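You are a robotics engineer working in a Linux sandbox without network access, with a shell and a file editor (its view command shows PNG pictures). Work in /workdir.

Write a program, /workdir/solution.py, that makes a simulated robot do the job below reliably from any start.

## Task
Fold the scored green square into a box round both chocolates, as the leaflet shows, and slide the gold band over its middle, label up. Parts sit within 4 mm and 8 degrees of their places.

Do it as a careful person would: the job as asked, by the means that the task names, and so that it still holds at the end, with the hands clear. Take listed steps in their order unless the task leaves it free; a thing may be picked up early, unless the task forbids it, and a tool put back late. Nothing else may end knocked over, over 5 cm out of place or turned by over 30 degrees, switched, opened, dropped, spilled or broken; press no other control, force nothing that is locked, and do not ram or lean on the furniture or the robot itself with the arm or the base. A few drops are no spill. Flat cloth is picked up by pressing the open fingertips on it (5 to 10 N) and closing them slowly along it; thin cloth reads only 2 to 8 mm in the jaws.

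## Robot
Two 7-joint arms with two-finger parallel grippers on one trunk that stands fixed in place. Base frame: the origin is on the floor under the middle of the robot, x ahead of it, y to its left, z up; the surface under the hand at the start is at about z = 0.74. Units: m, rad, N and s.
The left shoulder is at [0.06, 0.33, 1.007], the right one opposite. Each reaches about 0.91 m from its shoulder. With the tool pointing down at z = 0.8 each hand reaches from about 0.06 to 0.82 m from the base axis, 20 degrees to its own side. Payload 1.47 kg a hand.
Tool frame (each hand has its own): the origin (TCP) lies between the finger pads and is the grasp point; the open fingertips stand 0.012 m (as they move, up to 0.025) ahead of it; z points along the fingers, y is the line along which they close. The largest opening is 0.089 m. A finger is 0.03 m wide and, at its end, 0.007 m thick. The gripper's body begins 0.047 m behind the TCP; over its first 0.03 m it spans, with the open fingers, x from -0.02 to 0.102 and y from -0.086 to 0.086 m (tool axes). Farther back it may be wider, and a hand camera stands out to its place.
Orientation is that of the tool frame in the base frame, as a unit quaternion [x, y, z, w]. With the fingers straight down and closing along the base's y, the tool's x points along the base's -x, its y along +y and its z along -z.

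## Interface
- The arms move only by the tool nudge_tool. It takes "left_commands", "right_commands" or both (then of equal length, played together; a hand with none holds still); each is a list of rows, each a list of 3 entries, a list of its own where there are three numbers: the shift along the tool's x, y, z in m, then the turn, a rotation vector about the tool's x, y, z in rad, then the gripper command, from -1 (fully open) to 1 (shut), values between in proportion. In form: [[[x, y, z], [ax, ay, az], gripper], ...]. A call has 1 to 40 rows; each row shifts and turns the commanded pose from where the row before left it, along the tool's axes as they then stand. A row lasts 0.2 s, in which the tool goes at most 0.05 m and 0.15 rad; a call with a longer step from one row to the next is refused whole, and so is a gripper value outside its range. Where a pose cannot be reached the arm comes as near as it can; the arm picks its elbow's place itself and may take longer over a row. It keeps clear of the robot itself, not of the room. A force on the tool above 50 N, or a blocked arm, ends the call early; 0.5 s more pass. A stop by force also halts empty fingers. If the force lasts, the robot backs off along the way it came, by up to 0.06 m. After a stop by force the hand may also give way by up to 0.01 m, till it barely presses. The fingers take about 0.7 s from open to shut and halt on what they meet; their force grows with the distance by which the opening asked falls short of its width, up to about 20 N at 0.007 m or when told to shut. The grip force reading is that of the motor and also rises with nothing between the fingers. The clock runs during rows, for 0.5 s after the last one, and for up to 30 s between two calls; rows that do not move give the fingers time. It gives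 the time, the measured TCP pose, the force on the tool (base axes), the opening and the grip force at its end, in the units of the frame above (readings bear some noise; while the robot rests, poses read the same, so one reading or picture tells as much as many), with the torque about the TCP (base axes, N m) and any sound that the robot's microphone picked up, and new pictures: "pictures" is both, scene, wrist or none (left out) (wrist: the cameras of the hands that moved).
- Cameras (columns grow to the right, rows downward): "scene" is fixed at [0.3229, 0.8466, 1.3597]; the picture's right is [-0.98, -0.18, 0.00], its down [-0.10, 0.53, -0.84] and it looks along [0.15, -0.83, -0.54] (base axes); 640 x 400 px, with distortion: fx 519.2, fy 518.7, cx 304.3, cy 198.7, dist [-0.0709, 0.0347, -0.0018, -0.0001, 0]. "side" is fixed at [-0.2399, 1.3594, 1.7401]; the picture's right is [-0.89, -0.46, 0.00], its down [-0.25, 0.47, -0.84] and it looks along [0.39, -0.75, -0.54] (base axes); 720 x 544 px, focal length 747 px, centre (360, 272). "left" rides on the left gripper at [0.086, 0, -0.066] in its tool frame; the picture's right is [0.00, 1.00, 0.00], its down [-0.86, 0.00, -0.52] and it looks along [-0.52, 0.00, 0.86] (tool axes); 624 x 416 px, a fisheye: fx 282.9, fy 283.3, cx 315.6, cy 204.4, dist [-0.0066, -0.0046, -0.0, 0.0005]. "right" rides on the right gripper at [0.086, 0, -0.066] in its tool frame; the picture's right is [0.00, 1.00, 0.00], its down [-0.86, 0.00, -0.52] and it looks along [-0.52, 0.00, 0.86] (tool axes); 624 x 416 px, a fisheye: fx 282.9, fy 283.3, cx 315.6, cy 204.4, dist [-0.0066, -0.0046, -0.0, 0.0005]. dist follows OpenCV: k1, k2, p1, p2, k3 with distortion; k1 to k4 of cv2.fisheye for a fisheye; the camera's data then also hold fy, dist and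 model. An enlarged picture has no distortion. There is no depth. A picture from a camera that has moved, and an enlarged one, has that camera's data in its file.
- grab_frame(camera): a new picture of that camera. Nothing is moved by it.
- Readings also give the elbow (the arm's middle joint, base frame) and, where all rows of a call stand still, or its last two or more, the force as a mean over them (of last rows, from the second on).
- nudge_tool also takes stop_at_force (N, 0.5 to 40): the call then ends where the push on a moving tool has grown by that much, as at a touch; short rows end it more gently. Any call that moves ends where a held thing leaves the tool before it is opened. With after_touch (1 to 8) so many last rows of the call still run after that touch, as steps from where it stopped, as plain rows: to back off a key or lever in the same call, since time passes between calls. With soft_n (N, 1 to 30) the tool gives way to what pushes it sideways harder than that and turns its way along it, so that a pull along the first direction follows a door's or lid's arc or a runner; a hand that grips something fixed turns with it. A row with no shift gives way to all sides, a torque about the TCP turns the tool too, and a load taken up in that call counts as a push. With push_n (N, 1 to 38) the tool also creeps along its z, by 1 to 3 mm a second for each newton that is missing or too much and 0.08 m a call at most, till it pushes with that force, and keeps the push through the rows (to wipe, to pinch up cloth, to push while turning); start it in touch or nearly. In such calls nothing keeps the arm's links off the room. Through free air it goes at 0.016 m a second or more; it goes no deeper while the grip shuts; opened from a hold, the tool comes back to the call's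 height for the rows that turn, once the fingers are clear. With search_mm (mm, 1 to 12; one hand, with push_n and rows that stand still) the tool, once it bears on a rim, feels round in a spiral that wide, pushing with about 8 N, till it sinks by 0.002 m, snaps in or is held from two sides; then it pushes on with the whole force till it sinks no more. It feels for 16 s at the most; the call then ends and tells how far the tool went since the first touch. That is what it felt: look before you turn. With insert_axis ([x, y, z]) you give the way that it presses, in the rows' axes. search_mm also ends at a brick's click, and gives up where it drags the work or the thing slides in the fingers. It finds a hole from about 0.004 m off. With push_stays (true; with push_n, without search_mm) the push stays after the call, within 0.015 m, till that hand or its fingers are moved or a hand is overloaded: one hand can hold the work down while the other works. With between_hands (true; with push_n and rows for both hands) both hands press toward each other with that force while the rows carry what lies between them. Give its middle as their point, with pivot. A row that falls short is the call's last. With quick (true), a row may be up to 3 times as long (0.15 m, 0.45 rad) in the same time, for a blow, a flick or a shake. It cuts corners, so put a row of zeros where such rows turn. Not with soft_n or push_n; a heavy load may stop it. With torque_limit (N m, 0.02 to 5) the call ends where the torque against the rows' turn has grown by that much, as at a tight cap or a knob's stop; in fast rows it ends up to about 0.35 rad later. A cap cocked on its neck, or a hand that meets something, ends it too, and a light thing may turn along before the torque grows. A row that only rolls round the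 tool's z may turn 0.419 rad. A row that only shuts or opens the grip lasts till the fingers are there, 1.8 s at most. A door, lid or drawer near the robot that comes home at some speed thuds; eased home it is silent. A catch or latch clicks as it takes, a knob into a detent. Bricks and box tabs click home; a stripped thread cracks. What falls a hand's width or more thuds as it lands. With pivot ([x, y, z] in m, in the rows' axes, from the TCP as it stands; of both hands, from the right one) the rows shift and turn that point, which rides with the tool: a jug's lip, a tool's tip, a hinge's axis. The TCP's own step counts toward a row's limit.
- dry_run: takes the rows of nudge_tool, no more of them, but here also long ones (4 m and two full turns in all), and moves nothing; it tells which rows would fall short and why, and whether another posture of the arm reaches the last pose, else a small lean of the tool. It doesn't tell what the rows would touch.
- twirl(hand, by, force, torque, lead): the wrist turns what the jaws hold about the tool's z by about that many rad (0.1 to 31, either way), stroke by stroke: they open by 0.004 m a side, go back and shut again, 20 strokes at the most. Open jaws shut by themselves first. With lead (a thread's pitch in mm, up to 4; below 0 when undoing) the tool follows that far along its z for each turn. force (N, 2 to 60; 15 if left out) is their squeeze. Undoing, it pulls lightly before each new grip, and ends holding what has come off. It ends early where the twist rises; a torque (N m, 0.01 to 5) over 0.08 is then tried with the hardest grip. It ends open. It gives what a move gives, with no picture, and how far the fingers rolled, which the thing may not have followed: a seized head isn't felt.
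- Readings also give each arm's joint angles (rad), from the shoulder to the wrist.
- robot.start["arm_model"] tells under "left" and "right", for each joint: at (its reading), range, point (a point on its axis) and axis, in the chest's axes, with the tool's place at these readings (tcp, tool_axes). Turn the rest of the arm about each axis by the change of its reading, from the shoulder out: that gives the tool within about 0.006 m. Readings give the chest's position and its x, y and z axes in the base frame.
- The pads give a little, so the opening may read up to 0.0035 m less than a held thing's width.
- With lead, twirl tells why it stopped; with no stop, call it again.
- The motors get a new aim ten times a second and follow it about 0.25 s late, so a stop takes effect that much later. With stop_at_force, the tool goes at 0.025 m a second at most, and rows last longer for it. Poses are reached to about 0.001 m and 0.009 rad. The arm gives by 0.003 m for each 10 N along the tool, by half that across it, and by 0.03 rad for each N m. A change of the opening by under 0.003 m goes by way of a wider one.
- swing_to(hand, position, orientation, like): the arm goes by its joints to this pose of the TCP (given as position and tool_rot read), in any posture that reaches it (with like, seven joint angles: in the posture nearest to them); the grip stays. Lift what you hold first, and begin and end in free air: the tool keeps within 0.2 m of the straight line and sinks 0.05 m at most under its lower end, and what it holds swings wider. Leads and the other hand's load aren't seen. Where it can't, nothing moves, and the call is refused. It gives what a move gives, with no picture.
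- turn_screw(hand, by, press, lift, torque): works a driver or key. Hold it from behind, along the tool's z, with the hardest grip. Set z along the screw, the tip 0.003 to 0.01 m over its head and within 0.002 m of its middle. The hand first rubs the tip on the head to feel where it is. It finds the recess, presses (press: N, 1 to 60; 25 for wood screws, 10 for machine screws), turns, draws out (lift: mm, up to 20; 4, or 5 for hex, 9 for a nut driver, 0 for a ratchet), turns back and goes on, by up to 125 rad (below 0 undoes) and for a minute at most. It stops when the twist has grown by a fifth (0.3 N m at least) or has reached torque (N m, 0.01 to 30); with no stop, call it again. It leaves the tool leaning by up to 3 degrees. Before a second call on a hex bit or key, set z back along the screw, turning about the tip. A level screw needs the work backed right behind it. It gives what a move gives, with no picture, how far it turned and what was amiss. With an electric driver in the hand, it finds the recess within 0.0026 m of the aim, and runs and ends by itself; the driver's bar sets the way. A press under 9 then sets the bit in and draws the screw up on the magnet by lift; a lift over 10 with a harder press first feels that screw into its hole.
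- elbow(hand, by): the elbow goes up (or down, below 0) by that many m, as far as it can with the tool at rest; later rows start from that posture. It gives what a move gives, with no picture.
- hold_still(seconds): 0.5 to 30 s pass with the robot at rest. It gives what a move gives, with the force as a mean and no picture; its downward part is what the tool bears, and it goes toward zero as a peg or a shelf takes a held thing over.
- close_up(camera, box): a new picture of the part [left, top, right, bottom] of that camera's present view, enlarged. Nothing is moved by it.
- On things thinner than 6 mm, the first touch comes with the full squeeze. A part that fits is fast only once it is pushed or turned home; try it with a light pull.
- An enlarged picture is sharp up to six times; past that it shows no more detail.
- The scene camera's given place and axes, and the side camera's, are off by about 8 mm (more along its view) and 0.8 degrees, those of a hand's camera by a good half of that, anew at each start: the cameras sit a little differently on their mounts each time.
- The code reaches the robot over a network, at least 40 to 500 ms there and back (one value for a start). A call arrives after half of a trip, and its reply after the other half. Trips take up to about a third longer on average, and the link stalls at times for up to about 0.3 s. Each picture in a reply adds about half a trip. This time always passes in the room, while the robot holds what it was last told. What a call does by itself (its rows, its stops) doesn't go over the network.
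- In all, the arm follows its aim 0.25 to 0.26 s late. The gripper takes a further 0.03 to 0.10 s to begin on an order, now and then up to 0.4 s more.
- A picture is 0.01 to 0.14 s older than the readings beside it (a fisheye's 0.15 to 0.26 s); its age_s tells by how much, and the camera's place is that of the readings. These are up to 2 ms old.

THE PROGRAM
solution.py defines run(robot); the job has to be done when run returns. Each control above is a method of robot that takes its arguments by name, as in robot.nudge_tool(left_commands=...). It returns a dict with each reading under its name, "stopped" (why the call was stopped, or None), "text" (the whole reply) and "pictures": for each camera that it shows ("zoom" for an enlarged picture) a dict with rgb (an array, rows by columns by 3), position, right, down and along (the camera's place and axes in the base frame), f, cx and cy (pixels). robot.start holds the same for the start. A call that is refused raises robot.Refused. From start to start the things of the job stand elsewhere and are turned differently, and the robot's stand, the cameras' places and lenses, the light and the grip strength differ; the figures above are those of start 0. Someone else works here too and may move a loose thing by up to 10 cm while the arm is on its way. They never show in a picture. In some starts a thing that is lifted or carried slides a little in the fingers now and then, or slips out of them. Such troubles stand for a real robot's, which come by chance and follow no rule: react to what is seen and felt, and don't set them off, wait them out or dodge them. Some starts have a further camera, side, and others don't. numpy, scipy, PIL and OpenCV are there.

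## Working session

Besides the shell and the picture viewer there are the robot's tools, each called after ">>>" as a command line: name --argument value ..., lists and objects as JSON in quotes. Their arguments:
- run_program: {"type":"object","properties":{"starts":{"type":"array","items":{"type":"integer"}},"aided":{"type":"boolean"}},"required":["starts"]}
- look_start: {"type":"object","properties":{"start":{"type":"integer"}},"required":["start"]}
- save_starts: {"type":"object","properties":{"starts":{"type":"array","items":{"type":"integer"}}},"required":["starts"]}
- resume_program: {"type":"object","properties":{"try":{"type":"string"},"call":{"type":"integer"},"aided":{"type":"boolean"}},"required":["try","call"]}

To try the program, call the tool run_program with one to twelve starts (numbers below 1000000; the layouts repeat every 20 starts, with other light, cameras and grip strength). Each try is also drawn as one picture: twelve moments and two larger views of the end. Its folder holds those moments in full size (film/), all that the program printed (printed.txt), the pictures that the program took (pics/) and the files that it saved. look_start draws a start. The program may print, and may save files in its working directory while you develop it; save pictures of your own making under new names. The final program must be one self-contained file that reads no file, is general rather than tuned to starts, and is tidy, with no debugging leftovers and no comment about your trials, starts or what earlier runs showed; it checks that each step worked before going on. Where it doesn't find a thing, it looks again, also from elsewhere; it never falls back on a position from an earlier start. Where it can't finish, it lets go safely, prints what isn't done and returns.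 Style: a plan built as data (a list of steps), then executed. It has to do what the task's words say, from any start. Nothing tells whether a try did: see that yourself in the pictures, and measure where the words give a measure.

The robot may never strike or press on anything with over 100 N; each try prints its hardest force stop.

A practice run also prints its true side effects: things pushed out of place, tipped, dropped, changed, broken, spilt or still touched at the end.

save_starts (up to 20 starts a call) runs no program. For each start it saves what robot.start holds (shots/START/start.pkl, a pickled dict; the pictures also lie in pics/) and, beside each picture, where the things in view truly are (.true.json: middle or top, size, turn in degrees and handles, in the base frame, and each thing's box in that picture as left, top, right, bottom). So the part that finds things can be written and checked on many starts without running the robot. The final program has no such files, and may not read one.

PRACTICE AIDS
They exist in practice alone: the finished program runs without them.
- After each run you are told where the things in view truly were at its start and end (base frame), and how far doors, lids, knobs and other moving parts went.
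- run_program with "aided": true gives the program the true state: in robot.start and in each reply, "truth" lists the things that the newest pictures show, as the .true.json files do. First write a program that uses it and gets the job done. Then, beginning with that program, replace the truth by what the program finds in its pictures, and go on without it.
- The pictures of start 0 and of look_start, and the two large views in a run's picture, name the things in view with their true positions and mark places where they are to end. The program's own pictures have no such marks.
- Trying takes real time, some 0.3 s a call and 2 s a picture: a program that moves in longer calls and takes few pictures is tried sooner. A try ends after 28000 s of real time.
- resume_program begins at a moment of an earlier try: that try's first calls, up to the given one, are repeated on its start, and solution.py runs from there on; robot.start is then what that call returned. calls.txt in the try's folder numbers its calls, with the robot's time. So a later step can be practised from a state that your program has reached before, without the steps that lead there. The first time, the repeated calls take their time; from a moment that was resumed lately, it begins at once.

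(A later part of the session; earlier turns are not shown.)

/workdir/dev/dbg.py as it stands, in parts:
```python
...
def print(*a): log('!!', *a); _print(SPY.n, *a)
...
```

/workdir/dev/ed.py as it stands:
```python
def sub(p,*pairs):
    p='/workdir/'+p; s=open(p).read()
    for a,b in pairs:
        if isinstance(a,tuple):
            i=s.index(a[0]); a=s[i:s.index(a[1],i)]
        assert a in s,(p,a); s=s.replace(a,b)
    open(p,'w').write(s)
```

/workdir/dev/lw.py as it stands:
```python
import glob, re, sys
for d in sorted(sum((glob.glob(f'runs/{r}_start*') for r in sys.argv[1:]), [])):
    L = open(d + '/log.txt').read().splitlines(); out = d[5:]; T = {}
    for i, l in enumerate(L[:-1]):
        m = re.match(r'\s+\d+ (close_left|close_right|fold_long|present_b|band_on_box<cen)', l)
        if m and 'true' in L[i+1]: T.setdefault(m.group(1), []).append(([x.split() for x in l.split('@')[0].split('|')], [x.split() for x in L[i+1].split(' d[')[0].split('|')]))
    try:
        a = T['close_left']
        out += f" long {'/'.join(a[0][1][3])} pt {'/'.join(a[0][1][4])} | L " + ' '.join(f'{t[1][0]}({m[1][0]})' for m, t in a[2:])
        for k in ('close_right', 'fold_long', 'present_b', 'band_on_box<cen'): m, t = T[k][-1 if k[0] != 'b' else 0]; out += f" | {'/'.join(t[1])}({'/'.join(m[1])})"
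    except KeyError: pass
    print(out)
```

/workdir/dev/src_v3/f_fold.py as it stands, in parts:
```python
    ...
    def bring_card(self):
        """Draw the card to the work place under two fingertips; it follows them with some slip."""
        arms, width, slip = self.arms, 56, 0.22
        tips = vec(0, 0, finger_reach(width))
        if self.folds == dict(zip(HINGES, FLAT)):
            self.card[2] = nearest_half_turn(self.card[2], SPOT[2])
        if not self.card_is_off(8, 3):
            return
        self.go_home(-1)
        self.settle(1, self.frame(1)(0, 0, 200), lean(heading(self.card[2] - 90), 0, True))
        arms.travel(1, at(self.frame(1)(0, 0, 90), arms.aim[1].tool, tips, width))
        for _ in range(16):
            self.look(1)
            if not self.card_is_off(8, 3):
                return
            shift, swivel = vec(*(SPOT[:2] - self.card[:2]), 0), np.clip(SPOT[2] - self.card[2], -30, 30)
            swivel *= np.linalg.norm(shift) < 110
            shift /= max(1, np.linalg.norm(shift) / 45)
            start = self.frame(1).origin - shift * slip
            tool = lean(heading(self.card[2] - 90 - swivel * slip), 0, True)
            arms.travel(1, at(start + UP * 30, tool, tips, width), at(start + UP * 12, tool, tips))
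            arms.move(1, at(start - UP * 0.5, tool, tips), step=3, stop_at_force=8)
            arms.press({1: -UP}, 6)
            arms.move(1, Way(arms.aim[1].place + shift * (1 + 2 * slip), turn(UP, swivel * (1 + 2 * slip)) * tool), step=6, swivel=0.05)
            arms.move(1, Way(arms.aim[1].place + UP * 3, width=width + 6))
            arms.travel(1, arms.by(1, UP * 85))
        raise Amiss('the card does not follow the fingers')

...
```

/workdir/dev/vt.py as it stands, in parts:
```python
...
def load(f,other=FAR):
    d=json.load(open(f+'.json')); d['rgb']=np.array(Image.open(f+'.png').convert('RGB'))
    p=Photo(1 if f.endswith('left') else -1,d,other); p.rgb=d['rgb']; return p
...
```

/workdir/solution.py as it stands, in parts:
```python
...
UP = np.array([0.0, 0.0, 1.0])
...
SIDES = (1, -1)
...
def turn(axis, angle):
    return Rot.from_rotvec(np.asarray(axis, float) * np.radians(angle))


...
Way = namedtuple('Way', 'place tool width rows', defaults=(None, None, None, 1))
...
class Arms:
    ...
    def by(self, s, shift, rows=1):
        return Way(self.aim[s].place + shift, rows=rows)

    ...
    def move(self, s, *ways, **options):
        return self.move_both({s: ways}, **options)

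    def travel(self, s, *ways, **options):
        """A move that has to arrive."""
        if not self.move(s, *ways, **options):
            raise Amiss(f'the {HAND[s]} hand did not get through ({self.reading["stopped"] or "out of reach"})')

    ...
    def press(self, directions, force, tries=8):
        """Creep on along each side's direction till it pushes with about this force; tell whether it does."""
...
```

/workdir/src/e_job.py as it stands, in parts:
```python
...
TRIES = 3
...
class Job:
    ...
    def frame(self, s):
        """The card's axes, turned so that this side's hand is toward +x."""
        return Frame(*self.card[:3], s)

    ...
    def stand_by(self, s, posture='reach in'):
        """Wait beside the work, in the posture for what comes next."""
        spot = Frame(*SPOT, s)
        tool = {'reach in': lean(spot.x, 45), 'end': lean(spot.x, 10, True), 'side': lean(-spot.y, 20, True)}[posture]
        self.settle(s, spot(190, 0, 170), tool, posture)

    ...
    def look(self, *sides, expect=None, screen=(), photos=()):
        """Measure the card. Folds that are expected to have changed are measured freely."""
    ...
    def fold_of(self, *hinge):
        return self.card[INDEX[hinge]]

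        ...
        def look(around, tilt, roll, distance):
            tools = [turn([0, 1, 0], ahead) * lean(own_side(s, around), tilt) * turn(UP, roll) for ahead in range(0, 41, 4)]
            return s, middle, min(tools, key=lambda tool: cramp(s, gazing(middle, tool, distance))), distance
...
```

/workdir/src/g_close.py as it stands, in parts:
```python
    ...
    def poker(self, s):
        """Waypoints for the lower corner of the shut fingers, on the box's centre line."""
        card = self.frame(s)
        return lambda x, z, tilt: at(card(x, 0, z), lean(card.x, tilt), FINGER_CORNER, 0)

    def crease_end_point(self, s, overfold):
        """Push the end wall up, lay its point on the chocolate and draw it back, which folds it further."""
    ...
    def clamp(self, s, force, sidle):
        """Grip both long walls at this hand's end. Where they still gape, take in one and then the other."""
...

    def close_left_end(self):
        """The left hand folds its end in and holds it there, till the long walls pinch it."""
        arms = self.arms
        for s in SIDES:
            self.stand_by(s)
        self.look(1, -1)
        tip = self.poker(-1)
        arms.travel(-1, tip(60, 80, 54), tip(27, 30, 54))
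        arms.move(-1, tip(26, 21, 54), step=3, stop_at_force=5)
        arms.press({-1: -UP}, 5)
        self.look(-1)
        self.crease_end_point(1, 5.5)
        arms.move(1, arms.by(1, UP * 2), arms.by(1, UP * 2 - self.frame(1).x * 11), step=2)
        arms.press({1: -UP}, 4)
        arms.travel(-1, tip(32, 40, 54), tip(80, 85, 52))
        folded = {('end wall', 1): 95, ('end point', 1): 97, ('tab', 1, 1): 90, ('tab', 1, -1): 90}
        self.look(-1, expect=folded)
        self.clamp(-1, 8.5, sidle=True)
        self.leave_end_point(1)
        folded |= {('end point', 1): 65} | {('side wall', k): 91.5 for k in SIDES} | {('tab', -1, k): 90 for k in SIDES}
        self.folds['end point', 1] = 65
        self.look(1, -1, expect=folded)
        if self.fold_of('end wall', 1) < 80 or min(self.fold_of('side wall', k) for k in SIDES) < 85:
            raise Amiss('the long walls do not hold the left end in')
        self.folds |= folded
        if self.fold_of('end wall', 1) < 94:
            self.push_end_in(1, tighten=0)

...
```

```bash
cd /workdir; sed -n 1,24p runs/045_start42/log.txt | cut -c1-220; grep -E '^(8[6-9]|9[0-9]|10[0-3]) ' runs/045_start42/elbows.txt | cut -c1-130; echo; sed -n 8,24p runs/044_start42/log.txt | cut -c1-150; grep -l 'passed its limit' runs/*/log.txt; sed -n 1,110p src/e_job.py
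```

```text
== find the green square (call 0, 0 s)
== true the right camera (call 25, 33 s)
== true the left camera (call 46, 66 s)
== find the chocolates and the band (call 67, 102 s)
== clear the work place (call 67, 102 s)
== bring the card to the work place (call 67, 102 s)
   72 bring_card<attempt<att  22  22  22  22 |   9   8 |  17  17 |  10   8 |  17  16 @[348.4 141.   67.3] F[[0,1,-1],[1,0,0]]
      true                    22  22  22  22 |   9   9 |  16  16 |   9   9 |  16  16 d[ 0.4 -0.   0.3] choc []
   81 bring_card<attempt<att  22  22  22  22 |   8   9 |  17  17 |   9   8 |  17  16 @[366.7 182.8  64.9] F[[-1,0,0],[1,0,0]]
      true                    22  22  22  22 |   8  10 |  16  16 |  10   9 |  16  16 d[ 0.7 -0.2 -0.1] choc []
   90 bring_card<attempt<att  22  22  22  22 |   8   9 |  16  17 |   9   8 |  17  16 @[384.3 226.2  63.5] F[[0,2,0],[0,1,0]]
      true                    22  22  22  22 |   8   9 |  16  16 |   9   9 |  16  16 d[0.3 0.2 0.5] choc []
    stop 95 bring_card<attempt<attempt<run<run<<module><_run stopped in row 16 (left hand): the force on the tool passed its limit 
   99 bring_card<attempt<att  21  22  22  22 |   9   9 |  16  17 |  10   8 |  17  16 @[401.4 265.4  91.7] F[[-1,0,1],[0,0,0]]
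      true                    22  22  22  22 |  10  10 |  16  16 |  10   9 |  16  16 d[ 0.4 -0.6 -0.3] choc []
  108 bring_card<attempt<att  22  22  22  22 |   7   9 |  16  17 |   9   8 |  17  16 @[418.6 306.4  98.8] F[[1,-1,0],[1,-1,1]]
      true                    22  22  22  22 |   6   9 |  16  16 |  10   9 |  16  16 d[ 0.6 -0.6 -0.2] choc []
== fold the left tabs (call 108, 184 s)
  112 pin<fold_tabs<attempt<  22  23  23  22 |   7  10 |  16  16 |   8   9 |  17  16 @[419.3 306.2  98.4] F[[0,0,0],[0,0,0]]
      true                    22  22  22  22 |   6   9 |  16  16 |  10   9 |  16  16 d[ 1.3 -0.8 -0.6] choc []
  121 pin<fold_tabs<attempt<  22  22  22  22 |   7   8 |  16  16 |  10  10 |  16  17 @[418.6 306.2  98.4] F[[0,-1,0],[-1,0,3]]
      true                    22  22  22  22 |   6   9 |  16  16 |  10   9 |  16  16 d[ 0.6 -0.8 -0.6] choc []
  128 fold_till<fold_tabs<at  68  23  22  22 |   7   8 |  16  16 |   8  10 |  16  16 @[419.4 306.1  97.8] F[[0,-1,0],[0,0,4]]
      true                    67  22  22  22 |   7   9 |  16  16 |   8   9 |  16  16 d[ 0.4 -0.9 -0.2] choc []
86 bring_card<attempt<attempt<run l [388,234,763] e[122,309,1299] q[0.4,0.0,-0.1,2.7,0.0,0.4,-0.2] r [420,-250,1000] e[-3,-318,129
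87 bring_card<attempt<attempt<run l [387,234,763] e[121,311,1299] q[0.4,0.0,-0.1,2.7,0.0,0.4,-0.2] r [420,-250,1000] e[-3,-318,129
88 bring_card<attempt<attempt<run l [386,235,850] e[41,342,1304] q[0.4,-0.2,-0.1,2.7,-0.0,0.7,-0.1] r [420,-250,1000] e[-3,-318,12
91 bring_card<attempt<attempt<run l [381,217,774] e[107,313,1301] q[0.4,-0.0,-0.1,2.7,-0.0,0.4,-0.2] r [420,-250,1000] e[-3,-318,1
92 bring_card<attempt<attempt<run l [381,218,763] e[120,311,1300] q[0.4,0.0,-0.1,2.7,0.0,0.4,-0.2] r [420,-250,1000] e[-3,-318,129
93 press<bring_card<attempt<attem l [381,218,763] e[120,311,1300] q[0.4,0.0,-0.1,2.7,0.0,0.4,-0.2] r [420,-250,1000] e[-3,-318,129
94 press<bring_card<attempt<attem l [381,218,763] e[120,306,1298] q[0.4,0.0,-0.1,2.7,0.0,0.4,-0.2] r [420,-250,1000] e[-3,-318,129
95 bring_card<attempt<attempt<run l [400,269,762] e[130,316,1298] q[0.3,0.1,-0.1,2.7,0.0,0.4,0.2] r [420,-250,1000] e[-3,-318,1298
96 bring_card<attempt<attempt<run l [401,269,766] e[122,316,1298] q[0.3,0.0,-0.1,2.7,0.0,0.4,0.2] r [420,-250,1000] e[-3,-318,1298
97 bring_card<attempt<attempt<run l [401,269,850] e[47,342,1306] q[0.3,-0.2,-0.1,2.7,-0.0,0.7,0.3] r [420,-250,1000] e[-3,-318,129
100 bring_card<attempt<attempt<run l [400,257,773] e[119,317,1298] q[0.3,0.0,-0.1,2.7,0.0,0.4,0.2] r [420,-250,1000] e[-3,-318,129
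101 bring_card<attempt<attempt<run l [400,256,763] e[125,314,1298] q[0.3,0.1,-0.1,2.7,0.0,0.4,0.2] r [420,-250,1000] e[-3,-318,129
102 press<bring_card<attempt<attem l [400,256,763] e[125,314,1298] q[0.3,0.1,-0.1,2.7,0.0,0.4,0.2] r [420,-250,1000] e[-3,-318,129
103 press<bring_card<attempt<attem l [400,256,763] e[128,313,1295] q[0.3,0.1,-0.1,2.7,0.0,0.4,0.2] r [420,-250,1000] e[-3,-318,129

      true                    22  22  22  22 |   9   9 |  16  16 |   9   9 |  16  16 d[ 0.4 -0.3  0.1] choc []
   80 bring_card<attempt<att  22  22  22  22 |   6   9 |  15  16 |   9   8 |  17  16 @[365.6 179.5  65.9] F[[1,0,0],[0,0,-1]]
      true                    22  22  22  22 |   6   9 |  16  16 |   9   9 |  16  16 d[ 0.6 -0.5 -0.1] choc []
   89 bring_card<attempt<att  22  22  22  22 |   6   9 |  16  17 |   9   8 |  17  16 @[382.9 221.7  64. ] F[[0,0,0],[-1,0,-1]]
      true                    22  22  22  22 |   6  10 |  16  16 |   9   9 |  16  16 d[ 0.9 -0.3 -0. ] choc []
   98 bring_card<attempt<att  21  22  22  22 |   8   9 |  16  16 |  10   8 |  16  16 @[403.2 265.6  96.2] F[[0,-1,0],[0,0,0]]
      true                    22  22  22  22 |   8  10 |  16  16 |  10   9 |  16  16 d[ 0.2 -0.4  0.2] choc []
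    stop 100 bring_card<attempt<attempt<run<run<<module><_run stopped in row 5 (left hand): the force on the tool changed by as much
  108 bring_card<attempt<att  22  21  22  22 |   6   9 |  16  17 |  10   8 |  17  17 @[419.1 301.7  99.6] F[[0,-1,1],[0,1,0]]
      true                    22  22  22  22 |   6  10 |  16  16 |   9   9 |  16  16 d[ 0.1 -0.3 -0.4] choc []
== fold the left tabs (call 108, 205 s)
  112 pin<fold_tabs<attempt<  22  23  22  22 |   7  10 |  16  15 |   8   9 |  17  16 @[419.6 301.7  99.5] F[[0,0,-1],[0,1,0]]
      true                    22  22  22  22 |   6  10 |  16  16 |   9   9 |  16  16 d[ 0.6 -0.3 -0.5] choc []
  121 pin<fold_tabs<attempt<  23  23  22  22 |   7   8 |  15  16 |  10  10 |  17  17 @[419.4 301.4  99.7] F[[0,0,1],[0,0,4]]
      true                    22  22  22  22 |   6  10 |  16  16 |   9   9 |  16  16 d[ 1.4 -0.6 -0.3] choc []
  128 fold_till<fold_tabs<at  67  22  22  22 |   8   8 |  16  16 |   9  10 |  17  16 @[420.6 301.4  97.6] F[[0,1,0],[1,0,4]]
      true                    67  22  22  22 |   8  10 |  16  16 |   9   9 |  16  16 d[ 0.6 -0.6 -0.4] choc []
runs/031_start8/log.txt
runs/037_start33/log.txt
runs/045_start42/log.txt

# ---------------------------------------------------------------- the job

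SPOT, MIDWAY = (415, 305, 100), (490, 50)
HOME = {1: vec(390, 560, 990), -1: vec(420, -250, 1000)}
LOOKOUTS = {-1: [(HOME[-1], 12), (vec(440, -120, 990), 31), (vec(440, 20, 990), 31)],
            1: [(HOME[1], 31), (vec(440, 270, 990), 31)]}
CALIBRATION_LOOKS = [(0, 52, 0, 240), (45, 30, 0, 320), (20, 10, 50, 200), (20, 10, -50, 200), (0, 40, 0, 190)]
CAMERA, GAZE = vec(86, 0, -66), vec(-sin(20), 0, cos(20))
CHOCOLATE_LEAN, CHOCOLATE_PLACE = 36, 22
TRIES = 3


def own_side(s, toward_robot=0):
    """The level direction from the work toward a hand's own side."""
    return heading(SPOT[2] + s * toward_robot) * s


def resting(s):
    return lean(own_side(s, 10), LOOKOUTS[s][0][1])


def gazing(point, tool, distance):
    """The waypoint from which a hand's camera looks at a point."""
    return at(point, tool, CAMERA + GAZE * distance)


def handy(s, point):
    """Whether a thing is within a hand's easy reach; the left one does not reach across the robot's middle."""
    return np.linalg.norm((point - SHOULDER[s])[:2]) < 740 and (s < 0 or point[1] > -5)


def in_the_way(point, card, margin):
    """Whether a thing lies where the card will be drawn along, or where the hands will work on it."""
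    x, y, _ = Frame(*SPOT).local(point)
    path = np.linalg.norm(np.linspace(card[:2], SPOT[:2], 20) - point[:2], axis=1)
    return (np.hypot(x, y) < 140 + margin or (abs(x) < 185 + margin and abs(y) < 50 + margin)
            or path.min() < min(100 + margin, path[0] - 10))


class Job:
    """What is known of the things, and the moves that the plan is made of."""

    def __init__(self, robot):
        self.arms, self.eyes = Arms(robot), Eyes()
        self.folds = dict(zip(HINGES, FLAT))
        self.card = self.band = None
        self.loose, self.photos = [], []
        self.packed, self.clamping = set(), set()
        self.settled = dict.fromkeys(SIDES)

    # ------------------------------------------------------------ getting about

    def frame(self, s):
        """The card's axes, turned so that this side's hand is toward +x."""
        return Frame(*self.card[:3], s)

    def rise(self, s, height=170):
        place = self.arms.aim[s].place
        return Way(vec(*place[:2], max(place[2], TABLE + height)))

    def leave_work(self, s):
        """Rise, and if the hand is over the work, go to its own side. An arm that is at a joint's end swings home."""
        arms, spot = self.arms, Frame(*SPOT, s)
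        place = self.rise(s).place
        if np.linalg.norm(place[:2] - SPOT[:2]) < 150:
            arms.move(s, self.rise(s, 110), Way(spot(190, 0, place[2] - TABLE)), step=45)
        if not arms.move(s, self.rise(s), step=45) and arms.pose(s)[0][2] < TABLE + 110:
            if arms.pose(s)[0][2] < TABLE + 55:
                raise Amiss(f'the {HAND[s]} hand cannot rise')
            arms.swing(s, HOME[s], resting(s), 'down')

    def settle(self, s, place, tool, posture='down'):
        """Leave the work, and go by the joints to a pose."""
        arms = self.arms
        if self.settled[s] is arms.aim[s] and np.allclose(arms.aim[s].place, place, atol=10) and arms.aim[s].tool.approx_equal(tool, 0.05):
            return
        self.leave_work(s)
        try:
            arms.swing(s, place, tool, posture)
        except arms.robot.Refused:
            if -s not in self.clamping:
                self.leave_work(-s)
            arms.move(s, Way((place + HOME[s]) / 2), step=45)
            arms.swing(s, place, tool, posture)
        self.settled[s] = arms.aim[s]

    def go_home(self, s):
        self.settle(s, HOME[s], resting(s))

    def stand_by(self, s, posture='reach in'):
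        """Wait beside the work, in the posture for what comes next."""
        spot = Frame(*SPOT, s)
        tool = {'reach in': lean(spot.x, 45), 'end': lean(spot.x, 10, True), 'side': lean(-spot.y, 20, True)}[posture]
        self.settle(s, spot(190, 0, 170), tool, posture)

    # ------------------------------------------------------------ looking

    def gaze(self, s, point, tool, distance):
        self.arms.travel(s, gazing(point, tool, distance), step=45)
        return self.arms.photo(s)

    def go_and_gaze(self, s, point, tool, distance, posture='down'):
        place = gazing(point, tool, distance).place
        self.settle(s, vec(*place[:2], max(place[2], TABLE + 170)), tool, posture)
        return self.gaze(s, point, tool, distance)

    def look_round(self, shift, sides=(-1, 1)):
        for s in sides[::-1]:
            self.go_home(s)
```

```bash
cd /workdir; grep 'passed its limit' runs/*/log.txt | cut -c1-200; ls runs/045_start42 runs/045_start42/film; sed -n 92,98p runs/045_start42/calls.txt; grep -E '^(9[4-6]) ' runs/045_start42/elbows.txt; python3 - <<'E'
import pickle
s=pickle.load(open('shots/0/start.pkl','rb'))
print(s['arm_model']['left']['range'])
E
```

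```text
runs/031_start8/log.txt:    stop 9 look_round<find_card<get_ready<attempt<attempt<r stopped in row 7 (right hand): the force on the tool passed its limit 
runs/031_start8/log.txt:!! find the green square: the right hand did not get through (stopped in row 7 (right hand): the force on the tool passed its limit at 50 N (the readings are from after the sto
runs/031_start8/log.txt:    stop 36 look_round<find_card<get_ready<attempt<attempt<r stopped in row 7 (right hand): the force on the tool passed its limit 
runs/031_start8/log.txt:!! find the green square: the right hand did not get through (stopped in row 7 (right hand): the force on the tool passed its limit at 50 N (the readings are from after the sto
runs/037_start33/log.txt:    stop 641 centre_band<attempt<attempt<run<run<<module><_ru stopped in row 2 (left hand): the force on the tool passed its limit a
runs/045_start42/log.txt:    stop 95 bring_card<attempt<attempt<run<run<<module><_run stopped in row 16 (left hand): the force on the tool passed its limit 
runs/045_start42:
calls.txt
elbows.txt
film
film.png
log.txt
pics
printed.txt
rec.pkl
solution.py

runs/045_start42/film:
00_0s.png
01_36s.png
02_72s.png
03_119s.png
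04_167s.png
05_241s.png
06_378s.png
07_529s.png
08_689s.png
09_815s.png
10_964s.png
11_1124s.png
92 155.5 s nudge_tool
93 156.9 s nudge_tool
94 158.5 s nudge_tool
95 162.3 s nudge_tool
96 163.8 s nudge_tool
97 165.3 s nudge_tool
98 166.7 s hold_still
94 press<bring_card<attempt<attem l [381,218,763] e[120,306,1298] q[0.4,0.0,-0.1,2.7,0.0,0.4,-0.2] r [420,-250,1000] e[-3,-318,1298] q[-0.1,-0.4,0.2,2.3,0.3,1.2,-1.6]
95 bring_card<attempt<attempt<run l [400,269,762] e[130,316,1298] q[0.3,0.1,-0.1,2.7,0.0,0.4,0.2] r [420,-250,1000] e[-3,-318,1298] q[-0.1,-0.4,0.2,2.3,0.3,1.2,-1.6]
96 bring_card<attempt<attempt<run l [401,269,766] e[122,316,1298] q[0.3,0.0,-0.1,2.7,0.0,0.4,0.2] r [420,-250,1000] e[-3,-318,1298] q[-0.1,-0.4,0.2,2.3,0.3,1.2,-1.6]
[[-3.05433, 3.05433], [-2.02458, 2.05949], [-3.05433, 3.05433], [-0.05236, 3.15905], [-3.05433, 3.05433], [-1.65806, 3.10669], [-3.05433, 3.05433]]
```

```bash
cd /workdir; cp -r src dev/src_v4; python3 - <<'E'
import sys; sys.path.insert(0,'dev')
from ed import sub
sub('src/f_fold.py', ("            arms.move(1, Way(arms.aim[1].place + shift * (1 + 2 * slip), turn(UP, swivel * (1 + 2 * slip)) * tool), step=6, swivel=0.05)\n",
"            arms.move(1, Way(arms.aim[1].place + shift * (1 + 2 * slip), turn(UP, swivel * (1 + 2 * slip)) * tool),\n                      step=5, swivel=0.05, stop_at_force=18)\n"))
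s=open('src/g_close.py').read()
a=s.index("    def close_left_end(self):"); b=s.index("        self.clamp(-1, 8.5, sidle=True)")
s=s[:a]+'''    def pin_box(self):
        """The right hand keeps the box still, by the chocolate at its end."""
        tip = self.poker(-1)
        self.arms.travel(-1, tip(60, 80, 54), tip(27, 30, 54))
        self.arms.move(-1, tip(26, 21, 54), step=3, stop_at_force=5)
        self.arms.press({-1: -UP}, 5)

    def draw_left_end_in(self, distance, lift, expect):
        """Draw the wall of the pinned box in by its point and hold it there; give how far it stands."""
        arms, tip = self.arms, self.poker(-1)
        arms.move(1, arms.by(1, UP * lift), arms.by(1, UP * lift - self.frame(1).x * distance), step=2)
        arms.press({1: -UP}, 4)
        arms.travel(-1, tip(32, 40, 54), tip(80, 85, 52))
        self.look(-1, expect=expect)
        return self.fold_of('end wall', 1)

    def close_left_end(self):
        """The left hand folds its end in and holds it there, till the long walls pinch it."""
        for s in SIDES:
            self.stand_by(s)
        self.look(1, -1)
        self.pin_box()
        self.look(-1)
        self.crease_end_point(1, 5.5)
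        folded = {('end wall', 1): 95, ('end point', 1): 97, ('tab', 1, 1): 90, ('tab', 1, -1): 90}
        wall = self.draw_left_end_in(11, 2, folded)
        for _ in range(TRIES):
            if wall > 90.5:
                break
            self.pin_box()
            wall = self.draw_left_end_in(min((97 - wall) / 2, 7), 0, folded)
'''+s[b:]
open('src/g_close.py','w').write(s)
E
dev/b.sh; sed -i 's/draw_left_end_in(11, 2/draw_left_end_in(4, 2/' solution.py; grep -n 'draw_left_end_in' solution.py; sed -i 's/(close_left|close_right/(close_left|draw_left|close_right/' dev/lw.py; sed -n 110,215p src/e_job.py
```

```text
built
1116:    def draw_left_end_in(self, distance, lift, expect):
1134:        wall = self.draw_left_end_in(4, 2, folded)
1139:            wall = self.draw_left_end_in(min((97 - wall) / 2, 7), 0, folded)
            self.go_home(s)
        self.photos = []
        for s in sides:
            for place, tilt in LOOKOUTS[s]:
                self.arms.travel(s, Way(place + vec(shift, 0, 0), lean(own_side(s, 10), tilt), 0), step=45)
                self.photos.append(self.arms.photo(s))
            self.go_home(s)

    def look(self, *sides, expect=None, screen=(), photos=()):
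        """Measure the card. Folds that are expected to have changed are measured freely."""
        expect = expect or {}
        photos = [*photos, *map(self.arms.photo, sides)]
        choices = [list((self.folds | expect).values())] + [list(self.folds.values())] * bool(expect)
        spread = [12 if hinge in expect else 3 for hinge in HINGES]

        def track(place):
            return self.eyes.track_card(photos, [vec(*place[:4], *folds) for folds in choices], spread, screen)
        card = track(self.card)
        if not (self.clamping or screen) and (card is None or np.any(np.abs(card[:3] - self.card[:3]) > (6, 6, 4))):
            place = self.eyes.search_card(photos, choices[0], self.card[2] + vec(0, 30, -30, 60, -60, 90))
            card = card if place is None else track(place)
        if card is None:
            raise Amiss('the card is not where it was, or not in the shape it should have')
        self.card = card
        return photos

    def fold_of(self, *hinge):
        return self.card[INDEX[hinge]]

    def find_card(self):
        for shift in (0, -70, 50):
            self.look_round(shift)
            yaws = range(10, 190, 30) if self.card is None else self.card[2] + vec(0, 30, -30, 60, -60)
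            card = self.eyes.search_card(self.photos, list(self.folds.values()), yaws)
            if card is not None:
                self.card = card
                return
        raise Amiss('the green square is not in sight')

    def calibrate(self, s):
        middle = vec(*self.card[:2], TABLE)

        def look(around, tilt, roll, distance):
            tools = [turn([0, 1, 0], ahead) * lean(own_side(s, around), tilt) * turn(UP, roll) for ahead in range(0, 41, 4)]
            return s, middle, min(tools, key=lambda tool: cramp(s, gazing(middle, tool, distance))), distance
        first, *rest = [look(*values) for values in CALIBRATION_LOOKS]
        self.arms.jaws(s, 0)
        photos = [self.go_and_gaze(*first, 'reach in')] + [self.gaze(*look) for look in rest]
        self.go_home(s)
        card = self.eyes.calibrate(photos, self.card)
        if card is None:
            raise Amiss(f'the {HAND[s]} camera\'s pictures of the green square do not agree')
        self.card = card

    def find_loose_things(self):
        for shift in (None, 0, -70, 50):
            if shift is not None:
                self.look_round(shift)
            self.band = self.eyes.search_band(self.photos)
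            found = self.eyes.search_chocolates(self.photos, self.band)
            self.packed |= {s for s in SIDES for place in found if self.in_its_end(place, s)}
            self.loose = [place for place in found if not any(self.in_its_end(place, s) for s in SIDES)][:2 - len(self.packed)]
            if self.band is not None and len(self.loose) + len(self.packed) == 2:
                return
        raise Amiss('the gold band is not in sight' if self.band is None else 'a chocolate is not in sight')

    def in_box(self, place):
        x, y, _ = self.frame(1).local(place)
        return abs(x) < 45 and abs(y) < 32

    def in_its_end(self, place, s):
        return np.linalg.norm(self.frame(s).local(place)[:2] - (CHOCOLATE_PLACE, 0)) < 6

    # ------------------------------------------------------------ chocolates

    def clearance(self, place, out):
        """How far open fingers round a chocolate, leaning toward out, stay from the other things."""
        others = [other for other in self.loose if np.linalg.norm(other - place) > 25] + band_parts(self.band)
        offsets = (np.array(others) - place) @ np.array([out, np.cross(UP, out)]).T
        gaps = np.abs([offsets[:, 0] - 13, np.abs(offsets[:, 1]) - 37]).T - (32, 7)
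        return np.linalg.norm(gaps.clip(0), axis=1).min() - 20

    def way_to_grasp(self, s, place):
        """The level direction to lean toward over a chocolate: clear of the other things, and easy for the arm."""
        wish = np.interp(place[0], [360, 555, 565], [-40, 20, 45] if s > 0 else [20, 20, 65])
        choices = max(wish, 20) + np.arange(-75, 31, 15)

        def merit(around):
            out = own_side(s, around)
            look = gazing(place, lean(out, CHOCOLATE_LEAN), 230)
            return min(self.clearance(place, out), 8) - abs(around - wish) / 20 - cramp(s, look)
        return self.frame(s).x if self.in_box(place) else own_side(s, max(choices, key=merit))

    def grasp_chocolate(self, s, place):
        """Pick up the chocolate that was seen at this place; give where it sits in the hand."""
        arms, part = self.arms, vec(-6, 0, finger_reach(38) + 1)
        tool = lean(self.way_to_grasp(s, place), CHOCOLATE_LEAN)
        arms.jaws(s, 46 if self.in_box(place) else 62)
        photos = [self.go_and_gaze(s, place, tool, 230)]
        place, agree = self.eyes.track_chocolate(photos, place)
        if agree < 0.7:
            raise Amiss('the chocolate is no longer where it was seen')
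        arms.travel(s, at(place + UP * 60, tool, part), at(place + UP * 32, tool, part), step=20)
        place, agree = self.eyes.track_chocolate(photos + [arms.photo(s)], place)
        if agree < 0.75:
            raise Amiss('the chocolate moved while the hand came down')
```

>>> run_program --starts '[42,35,33]' --aided true

```text
start 42: the program ran to its end; ended at 1121 s after 591 calls; force stops 0; side effects: none; picture: runs/046_start42/film.png
truly, at the start (base frame, m): scored green square middle [0.348, 0.141, 0.741], turned 67.0 degrees; gold paper band middle [0.34, -0.015, 0.758], turned -33.0 degrees; round chocolate middle [0.389, -0.142, 0.755], turned -124.0 degrees; round chocolate middle [0.557, -0.145, 0.753], turned 67.0 degrees; scored green square front point middle [0.415, 0.113, 0.751], turned to 16.0 degrees (shut 86.0, open 0.0); scored green square right front tab middle [0.405, 0.177, 0.746], turned to 22.0 degrees (shut 90.0, open 0.0); scored green square front wall middle [0.39, 0.123, 0.743], turned to 9.0 degrees (shut 90.0, open 0.0); scored green square right point middle [0.379, 0.216, 0.749], turned to 16.0 degrees (shut 90.0, open 0.0); scored green square right wall middle [0.37, 0.194, 0.743], turned to 8.9 degrees (shut 90.0, open 0.0); scored green square left front tab middle [0.362, 0.075, 0.746], turned to 22.0 degrees (shut 90.0, open 0.0); scored green square right back tab middle [0.334, 0.207, 0.746], turned to 22.0 degrees (shut 90.0, open 0.0); scored green square left wall middle [0.325, 0.088, 0.743], turned to 8.9 degrees (shut 90.0, open 0.0); scored green square left point middle [0.316, 0.066, 0.749], turned to 16.0 degrees (shut 90.0, open 0.0); scored green square back wall middle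 [0.306, 0.159, 0.743], turned to 9.0 degrees (shut 90.0, open 0.0); scored green square back point middle [0.281, 0.169, 0.751], turned to 16.0 degrees (shut 90.0, open 0.0); scored green square left back tab middle [0.291, 0.105, 0.746], turned to 22.0 degrees (shut 90.0, open 0.0)
truly, at the end (base frame, m): scored green square middle [0.424, 0.304, 0.742], turned 103.0 degrees; gold paper band middle [0.425, 0.305, 0.758], turned -77.0 degrees; round chocolate middle [0.42, 0.324, 0.751], turned -129.0 degrees; round chocolate middle [0.428, 0.281, 0.751], turned 135.0 degrees; scored green square left point middle [0.432, 0.272, 0.768], turned to 85.7 degrees (shut 90.0, open 0.0); scored green square left wall middle [0.434, 0.26, 0.755], turned to 92.0 degrees (shut 90.0, open 0.0); scored green square right point middle [0.417, 0.336, 0.768], turned to 86.1 degrees (shut 90.0, open 0.0); scored green square right wall middle [0.414, 0.347, 0.755], turned to 91.6 degrees (shut 90.0, open 0.0); scored green square left back tab middle [0.403, 0.262, 0.752], turned to 89.9 degrees (shut 90.0, open 0.0); scored green square left front tab middle [0.462, 0.276, 0.752], turned to 89.6 degrees (shut 90.0, open 0.0); scored green square right front tab middle [0.446, 0.346, 0.752], turned to 89.7 degrees (shut 90.0, open 0.0); scored green square back point middle [0.408, 0.3, 0.77], turned to 87.4 degrees (shut 90.0, open 0.0); scored green square front point middle [0.44, 0.308, 0.771], turned to 82.9 degrees (shut 86.0, open 0.0); scored green square back wall middle [0.393, 0.297, 0.755], turned to 91.0 degrees (shut 90.0, open 0.0); scored green square front wall middle [0.455, 0.311, 0.755], turned to 91.0 degrees (shut 90.0, open 0.0); swap trimmings board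 middle [0.46, -0.104, 0.743], turned -123.0 degrees
truly, parts that move: scored green square front point turns from 86 (shut) to 0 (open) degrees: 16 at the start, -1.9 to 87.8 on the way, 82.9 at the end; scored green square right front tab turns from 90 (shut) to 0 (open) degrees: 22 at the start, 22 to 139.3 on the way, 89.7 at the end; scored green square front wall turns from 90 (shut) to 0 (open) degrees: 9 at the start, 0 to 129.3 on the way, 91 at the end; scored green square right point turns from 90 (shut) to 0 (open) degrees: 16 at the start, 16 to 109.8 on the way, 86.1 at the end; scored green square right wall turns from 90 (shut) to 0 (open) degrees: 8.9 at the start, 0 to 96.6 on the way, 91.6 at the end; scored green square left front tab turns from 90 (shut) to 0 (open) degrees: 22 at the start, 22 to 139.2 on the way, 89.6 at the end; scored green square right back tab turns from 90 (shut) to 0 (open) degrees: 22 at the start, 22 to 147.9 on the way, 89.8 at the end; scored green square left wall turns from 90 (shut) to 0 (open) degrees: 8.9 at the start, 3.9 to 96.2 on the way, 92 at the end
267 lay in the first chocolate: the chocolate moved while the hand came down
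591 The box is folded round both chocolates, with the band on its middle.

start 35: the program ran to its end; ended at 967 s after 562 calls; force stops 0; side effects: none; picture: runs/046_start35/film.png
truly, at the start (base frame, m): scored green square middle [0.519, 0.09, 0.741], turned 100.0 degrees; gold paper band middle [0.389, -0.268, 0.762], turned -34.0 degrees; round chocolate middle [0.611, -0.074, 0.749], turned 80.0 degrees; round chocolate middle [0.422, -0.119, 0.755], turned 102.0 degrees; scored green square right back tab middle [0.471, 0.138, 0.746], turned to 22.0 degrees (shut 90.0, open 0.0); scored green square back point middle [0.447, 0.077, 0.751], turned to 16.0 degrees (shut 90.0, open 0.0); scored green square right point middle [0.505, 0.17, 0.749], turned to 16.0 degrees (shut 90.0, open 0.0); scored green square right wall middle [0.509, 0.147, 0.743], turned to 8.9 degrees (shut 90.0, open 0.0); scored green square back wall middle [0.474, 0.082, 0.743], turned to 9.0 degrees (shut 90.0, open 0.0); scored green square right front tab middle [0.547, 0.152, 0.746], turned to 22.0 degrees (shut 90.0, open 0.0); scored green square left back tab middle [0.491, 0.029, 0.746], turned to 22.0 degrees (shut 90.0, open 0.0); scored green square front wall middle [0.564, 0.099, 0.743], turned to 9.0 degrees (shut 90.0, open 0.0); scored green square front point middle [0.591, 0.103, 0.751], turned to 16.0 degrees (shut 86.0, open 0.0); scored green square left wall middle [0.53, 0.033, 0.743], turned to 8.9 degrees (shut 90.0, open 0.0); scored green square left point middle [0.534, 0.011, 0.749], turned to 16.0 degrees (shut 90.0, open 0.0); scored green square left front tab middle [0.567, 0.043, 0.746], turned to 22.0 degrees (shut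 90.0, open 0.0)
truly, at the end (base frame, m): scored green square middle [0.418, 0.307, 0.742], turned 103.0 degrees; gold paper band middle [0.418, 0.308, 0.758], turned -78.0 degrees; round chocolate middle [0.417, 0.327, 0.751], turned 122.0 degrees; round chocolate middle [0.423, 0.285, 0.751], turned 124.0 degrees; scored green square right point middle [0.411, 0.339, 0.768], turned to 85.7 degrees (shut 90.0, open 0.0); scored green square right wall middle [0.408, 0.35, 0.755], turned to 92.0 degrees (shut 90.0, open 0.0); scored green square left point middle [0.426, 0.275, 0.768], turned to 87.2 degrees (shut 90.0, open 0.0); scored green square left wall middle [0.428, 0.263, 0.755], turned to 90.5 degrees (shut 90.0, open 0.0); scored green square right front tab middle [0.44, 0.349, 0.752], turned to 89.7 degrees (shut 90.0, open 0.0); scored green square left back tab middle [0.397, 0.265, 0.752], turned to 90.0 degrees (shut 90.0, open 0.0); scored green square right back tab middle [0.38, 0.335, 0.752], turned to 89.9 degrees (shut 90.0, open 0.0); scored green square left front tab middle [0.456, 0.279, 0.752], turned to 89.7 degrees (shut 90.0, open 0.0); scored green square front point middle [0.434, 0.311, 0.771], turned to 82.9 degrees (shut 86.0, open 0.0); scored green square back point middle [0.402, 0.303, 0.77], turned to 87.4 degrees (shut 90.0, open 0.0); scored green square front wall middle [0.449, 0.314, 0.755], turned to 91.0 degrees (shut 90.0, open 0.0); scored green square back wall middle [0.387, 0.3, 0.755], turned to 91.0 degrees (shut 90.0, open 0.0)
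truly, parts that move: scored green square right back tab turns from 90 (shut) to 0 (open) degrees: 22 at the start, 22 to 149.3 on the way, 89.9 at the end; scored green square back point turns from 90 (shut) to 0 (open) degrees: 16 at the start, -15.8 to 90.8 on the way, 87.4 at the end; scored green square right point turns from 90 (shut) to 0 (open) degrees: 16 at the start, 16 to 112.4 on the way, 85.7 at the end; scored green square right wall turns from 90 (shut) to 0 (open) degrees: 8.9 at the start, 0 to 96.1 on the way, 92 at the end; scored green square back wall turns from 90 (shut) to 0 (open) degrees: 9 at the start, 2.7 to 138.6 on the way, 91 at the end; scored green square right front tab turns from 90 (shut) to 0 (open) degrees: 22 at the start, 22 to 138.8 on the way, 89.7 at the end; scored green square left back tab turns from 90 (shut) to 0 (open) degrees: 22 at the start, 22 to 149.6 on the way, 90 at the end; scored green square front wall turns from 90 (shut) to 0 (open) degrees: 9 at the start, 2.5 to 128.9 on the way, 91 at the end
562 The box is folded round both chocolates, with the band on its middle.

start 33: the program ran to its end; ended at 1062 s after 558 calls; force stops 0; side effects: none; picture: runs/046_start33/film.png
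truly, at the start (base frame, m): scored green square middle [0.463, 0.179, 0.741], turned 149.0 degrees; gold paper band middle [0.353, -0.153, 0.764], turned -105.0 degrees; round chocolate middle [0.315, -0.039, 0.755], turned -152.0 degrees; round chocolate middle [0.277, 0.148, 0.749], turned 179.0 degrees; scored green square front point middle [0.5, 0.242, 0.751], turned to 16.0 degrees (shut 86.0, open 0.0); scored green square right front tab middle [0.435, 0.241, 0.746], turned to 22.0 degrees (shut 90.0, open 0.0); scored green square right point middle [0.393, 0.221, 0.749], turned to 16.0 degrees (shut 90.0, open 0.0); scored green square front wall middle [0.486, 0.219, 0.743], turned to 9.0 degrees (shut 90.0, open 0.0); scored green square right wall middle [0.413, 0.209, 0.743], turned to 8.9 degrees (shut 90.0, open 0.0); scored green square right back tab middle [0.396, 0.175, 0.746], turned to 22.0 degrees (shut 90.0, open 0.0); scored green square left front tab middle [0.53, 0.184, 0.746], turned to 22.0 degrees (shut 90.0, open 0.0); scored green square back wall middle [0.439, 0.14, 0.743], turned to 9.0 degrees (shut 90.0, open 0.0); scored green square left wall middle [0.513, 0.15, 0.743], turned to 8.9 degrees (shut 90.0, open 0.0); scored green square back point middle [0.425, 0.117, 0.751], turned to 16.0 degrees (shut 90.0, open 0.0); scored green square left point middle [0.533, 0.138, 0.749], turned to 16.0 degrees (shut 90.0, open 0.0); scored green square left back tab middle [0.491, 0.118, 0.746], turned to 22.0 degrees (shut 90.0, open 0.0)
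truly, at the end (base frame, m): scored green square middle [0.419, 0.31, 0.742], turned 105.0 degrees; gold paper band middle [0.418, 0.312, 0.758], turned -76.0 degrees; round chocolate middle [0.424, 0.288, 0.751], turned -141.0 degrees; round chocolate middle [0.415, 0.329, 0.751], turned -134.0 degrees; scored green square right point middle [0.411, 0.342, 0.768], turned to 87.2 degrees (shut 90.0, open 0.0); scored green square right wall middle [0.408, 0.353, 0.755], turned to 90.5 degrees (shut 90.0, open 0.0); scored green square left point middle [0.428, 0.277, 0.768], turned to 87.4 degrees (shut 90.0, open 0.0); scored green square left wall middle [0.431, 0.266, 0.755], turned to 90.3 degrees (shut 90.0, open 0.0); scored green square right front tab middle [0.439, 0.352, 0.753], turned to 89.7 degrees (shut 90.0, open 0.0); scored green square right back tab middle [0.381, 0.337, 0.753], turned to 89.7 degrees (shut 90.0, open 0.0); scored green square left back tab middle [0.399, 0.267, 0.752], turned to 89.8 degrees (shut 90.0, open 0.0); scored green square left front tab middle [0.458, 0.283, 0.752], turned to 89.8 degrees (shut 90.0, open 0.0); scored green square front point middle [0.435, 0.314, 0.771], turned to 82.9 degrees (shut 86.0, open 0.0); scored green square back point middle [0.403, 0.305, 0.77], turned to 87.5 degrees (shut 90.0, open 0.0); scored green square front wall middle [0.45, 0.318, 0.755], turned to 91.0 degrees (shut 90.0, open 0.0); scored green square back wall middle [0.389, 0.301, 0.755], turned to 91.0 degrees (shut 90.0, open 0.0)
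truly, parts that move: scored green square front point turns from 86 (shut) to 0 (open) degrees: 16 at the start, -5.2 to 88.2 on the way, 82.9 at the end; scored green square right front tab turns from 90 (shut) to 0 (open) degrees: 22 at the start, 22 to 141.4 on the way, 89.7 at the end; scored green square right point turns from 90 (shut) to 0 (open) degrees: 16 at the start, 16 to 110.6 on the way, 87.2 at the end; scored green square front wall turns from 90 (shut) to 0 (open) degrees: 9 at the start, -0 to 130.9 on the way, 91 at the end; scored green square right wall turns from 90 (shut) to 0 (open) degrees: 8.9 at the start, 0 to 96.9 on the way, 90.5 at the end; scored green square right back tab turns from 90 (shut) to 0 (open) degrees: 22 at the start, 22 to 140.3 on the way, 89.7 at the end; scored green square left front tab turns from 90 (shut) to 0 (open) degrees: 22 at the start, 22 to 141.3 on the way, 89.8 at the end; scored green square back wall turns from 90 (shut) to 0 (open) degrees: 9 at the start, 0 to 130.9 on the way, 91 at the end
558 The box is folded round both chocolates, with the band on its middle.
```

```bash
cd /workdir; for d in runs/046_start*; do echo $d; grep -A1 -E 'close_left|draw_left|push_end' $d/log.txt | grep -E 'true|close_l|draw_l|push_e' | sed -n 3,16p | cut -c1-150; done; grep -B6 -A12 '!!' runs/046_start42/log.txt | cut -c1-170
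```

```text
runs/046_start33
  328 close_left_end<attempt  79  80  80  80 |  38  39 |  16  16 |  72  71 |   2   2 @[418.8 304.7 104.2] F[[-1,0,0],[0,0,5]]
      true                    79  81  81  80 |  40  40 |  18  18 |  72  72 |   2   2 d[-0.2 -1.3  0.2] choc [[-19, 0], [23, -1]]
  342 draw_left_end_in<close  87  85  80  79 |  91  40 |  97  16 |  68  69 |   1   2 @[419.6 304.9 103.9] F[[-1,0,3],[0,0,0]]
      true                    86  86  81  80 |  91  40 | 102  18 |  68  69 |   2   2 d[ 0.6 -1.1 -0.1] choc [[-20, 2], [24, -1]]
  353 close_left_end<attempt  90  90  89  86 |  93  37 |  65  17 |  91  90 |   4   6 @[418.9 307.8 104.8] F[[0,0,-1],[1,0,0]]
      true                   114 112  91  91 |  90  40 |  65  18 |  92  92 |   3   4 d[-0.1 -0.2 -0.2] choc [[-21, 0], [22, -2]]
  367 push_end_in<close_left  90  90  90  89 |  91  38 |  65  16 |  91  91 |   3   5 @[420.7 305.9 104.4] F[[0,5,0],[1,-4,0]]
      true                   113 111  91  91 |  92  40 |  65  18 |  92  92 |   3   4 d[ 0.7 -0.1 -0.6] choc [[-21, 1], [23, -1]]
  377 push_end_in<close_left  90  90  90  89 |  98  38 |  65  16 |  91  91 |   3   4 @[421.8 304.1 104.7] F[[0,6,0],[0,-6,1]]
      true                   112 111  91  91 |  97  40 |  65  18 |  92  92 |   3   4 d[-0.2 -0.9 -0.3] choc [[-21, 0], [22, -1]]
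  383 push_end_in<close_left  90  90  90  89 |  97  39 |  65  17 |  91  90 |   3   5 @[419.2 307.6 104.9] F[[0,-1,0],[0,0,0]]
      true                   112 111  91  91 |  96  40 |  65  18 |  92  92 |   3   4 d[ 0.2 -0.4 -0.1] choc [[-21, 1], [23, -2]]
    PRESS short push_end_in<close_right_end<attempt<attempt<run< 5 [array([ 1.4, -3.7, -0.7])]
  419 push_end_in<close_righ  90  90  90  90 |  95  97 |  65  65 |  90  90 |   3   5 @[419.6 309.3 104.6] F[[-1,3,1],[1,-4,0]]
runs/046_start35
  362 close_left_end<attempt  81  80  80  79 |  37  39 |  17  16 |  73  70 |   2   5 @[417.2 305.7 102.7] F[[0,0,1],[0,0,3]]
      true                    83  79  84  79 |  39  39 |  18  18 |  76  70 |  -1   6 d[ 1.2  0.7 -0.3] choc [[19, -2], [-22, 0]]
  377 draw_left_end_in<close  83  85  80  80 |  89  39 |  97  16 |  71  68 |   1   4 @[418.3 305.7 102.2] F[[0,0,5],[0,1,0]]
      true                    87  86  84  79 |  89  39 | 104  18 |  74  67 |  -1   6 d[1.3 0.7 0.2] choc [[19, -2], [-22, 1]]
  390 draw_left_end_in<close  86  90  79  80 |  95  39 |  97  16 |  71  68 |   1   4 @[418.6 306.1 101.9] F[[0,0,6],[0,0,0]]
      true                    88  88  84  79 |  96  39 |  97  18 |  74  67 |  -1   6 d[ 1.6  1.1 -0.1] choc [[20, -2], [-24, 2]]
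  401 close_left_end<attempt  90  90  90  86 |  96  38 |  65  17 |  91  90 |   1   7 @[417.8 306.2 103.1] F[[-1,-1,1],[0,0,2]]
      true                   111  96  91  90 |  96  39 |  66  18 |  92  91 |  -0   8 d[-0.2  0.2  0.1] choc [[20, -3], [-24, 0]]
    PRESS short push_end_in<close_right_end<attempt<attempt<run< 5 [array([ 1.5, -3.8,  0.5])]
  434 push_end_in<close_righ  90  90  90  90 |  96  97 |  65  65 |  91  90 |  -0   8 @[417.9 308.2 103.2] F[[-1,3,-1],[2,-4,0]]
      true                    92  90  92  90 |  95  96 |  66  64 |  91  91 |  -0   8 d[-0.1  1.2  0.2] choc [[20, -3], [-23, 0]]
  440 push_end_in<close_righ  90  90  90  90 |  94  96 |  65  65 |  92  89 |   1  10 @[418.  307.5 103.1] F[[1,1,0],[0,0,0]]
      true                   110  99 110  99 |  95  96 |  66  64 |  92  91 |   1   8 d[-0.   1.5  0.1] choc [[19, -4], [-23, 0]]
runs/046_start42
  383 close_left_end<attempt  81  80  81  80 |  38  39 |  17  16 |  74  72 |   0   4 @[422.4 300.7 102.7] F[[0,0,0],[0,2,4]]
      true                    82  79  84  79 |  40  39 |  18  18 |  76  71 |  -1   5 d[ 1.4 -0.3  0.7] choc [[24, 0], [-20, 1]]
  398 draw_left_end_in<close  82  85  80  80 |  89  40 |  97  16 |  71  69 |   0   3 @[422.8 300.1 102.5] F[[-1,0,4],[0,0,1]]
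      true                    86  85  84  79 |  88  39 | 105  18 |  73  67 |  -1   5 d[ 0.8 -0.9  0.5] choc [[24, 1], [-21, 1]]
  412 draw_left_end_in<close  85  87  79  80 |  93  40 |  97  16 |  71  69 |   0   3 @[423.2 300.3 102.4] F[[0,0,6],[0,-1,0]]
      true                    88  88  84  79 |  96  40 |  98  18 |  73  67 |  -1   5 d[ 1.2 -0.7  0.4] choc [[23, 0], [-22, 3]]
  423 close_left_end<attempt  90  90  88  89 |  97  39 |  65  17 |  91  91 |   3   8 @[423.5 302.9 104. ] F[[0,0,1],[0,1,0]]
      true                   120 113  91  91 |  96  39 |  64  18 |  92  92 |   2   7 d[ 0.5 -0.1 -0. ] choc [[23, 0], [-23, 2]]
    PRESS short push_end_in<close_right_end<attempt<attempt<run< 5 [array([ 1.3, -2.3,  0.3])]
  458 push_end_in<close_righ  90  90  90  90 |  96  96 |  65  65 |  91  90 |   1   7 @[422.2 303.2 104.2] F[[-1,4,0],[0,-3,0]]
      true                    90  90  90  90 |  95  96 |  64  64 |  91  91 |   2   7 d[0.2 0.2 0.2] choc [[22, -1], [-22, 2]]
  464 push_end_in<close_righ  90  90  90  90 |  93  96 |  65  65 |  92  90 |   1   9 @[422.8 302.4 104.2] F[[0,1,1],[0,0,0]]
      true                   111 110 111 110 |  95  96 |  64  64 |  92  92 |   2   7 d[-0.2  0.4  0.2] choc [[22, -1], [-23, 1]]
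      true                    82  79  84  79 |  40  39 |  18  18 |  76  71 |  -1   5 d[0.8 0.4 0.3] choc []
== lay in the first chocolate (call 253, 505 s)
  258 pack_chocolate<attempt  82  80  80  81 |  38  41 |  16  16 |  74  73 |   1   3 @[422.1 300.8 102.8] F[[1,0,0],[1,0,0]]
      true                    82  79  84  79 |  40  39 |  18  18 |  76  71 |  -1   5 d[ 1.1 -0.2  0.8] choc []
    choc [ 557.7 -145.9  754.5] 0.94 err [ 0.7 -0.9  1.5]
    choc [ 560.7 -139.2  730.7] 0.42 err [-36.3  40.8 -18.3]
!! lay in the first chocolate: the chocolate moved while the hand came down
    loose [array([ 389.7, -142.7,  752.8]), array([ 599.3, -179.6,  748.9])] [341.4 -15.2 757.2 146.7   0.   -0.3]
  294 pack_chocolate<attempt  81  80  80  81 |  38  42 |  16  15 |  74  72 |   1   3 @[422.3 300.6 102.8] F[[0,1,0],[1,-1,0]]
      true                    82  79  84  79 |  40  39 |  18  18 |  76  71 |  -1   5 d[ 1.3 -0.4  0.8] choc []
    choc [ 598.  -180.6  750.1] 0.93 err [ 1.  -0.6  1.1]
    choc [ 598.2 -180.4  749.8] 0.94 err [ 1.2 -0.4  0.8]
    squeeze -1 True ask 36.4 w 38.3 f 5.2
    choc [437.4 225.5 820.8] 0.96 err [ 1.4 -0.5 -1.2]
  310 pack_chocolate<attempt  81  79  79  79 |  39  38 |  17  16 |  74  72 |   0   4 @[422.1 301.2 102.8] F[[-1,1,1],[1,1,-1]]
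      true                    82  79  84  79 |  40  39 |  18  18 |  76  71 |  -1   5 d[1.1 0.2 0.8] choc []
  316 pack_chocolate<attempt  81  80  80  79 |  40  39 |  18  16 |  74  72 |   1   3 @[422.1 301.2 102.8] F[[1,0,-1],[0,1,0]]
      true                    82  79  84  79 |  40  39 |  18  18 |  76  71 |  -1   5 d[1.1 0.2 0.8] choc [[-21, 2]]
    choc [425.8 279.8 749.7] 0.95 err [ 0.8 -0.2 -0.3]
--
  587 band_on_box<finish<att  90  90  90  90 |  92  93 |  85  85 |  91  91 |  85  85 @[424.5 303.7 103.5] F[[0,0,1],[1,0,1]]
      true                    90  90  90  90 |  92  92 |  86  86 |  91  91 |  87  83 d[ 0.5 -0.3  0.5] choc [[21, 0], [-23, 2]]
    band [424.8 305.5 757.1 103.   -0.4   0.4] 0.87 err [-0.2  0.5 -0.9] -0.0 tilt 0
    band on box [-1.6  0.7 17.1]
== take the right hand away (call 587, 1115 s)
== take the left hand away (call 589, 1119 s)
!! The box is folded round both chocolates, with the band on its middle.
```

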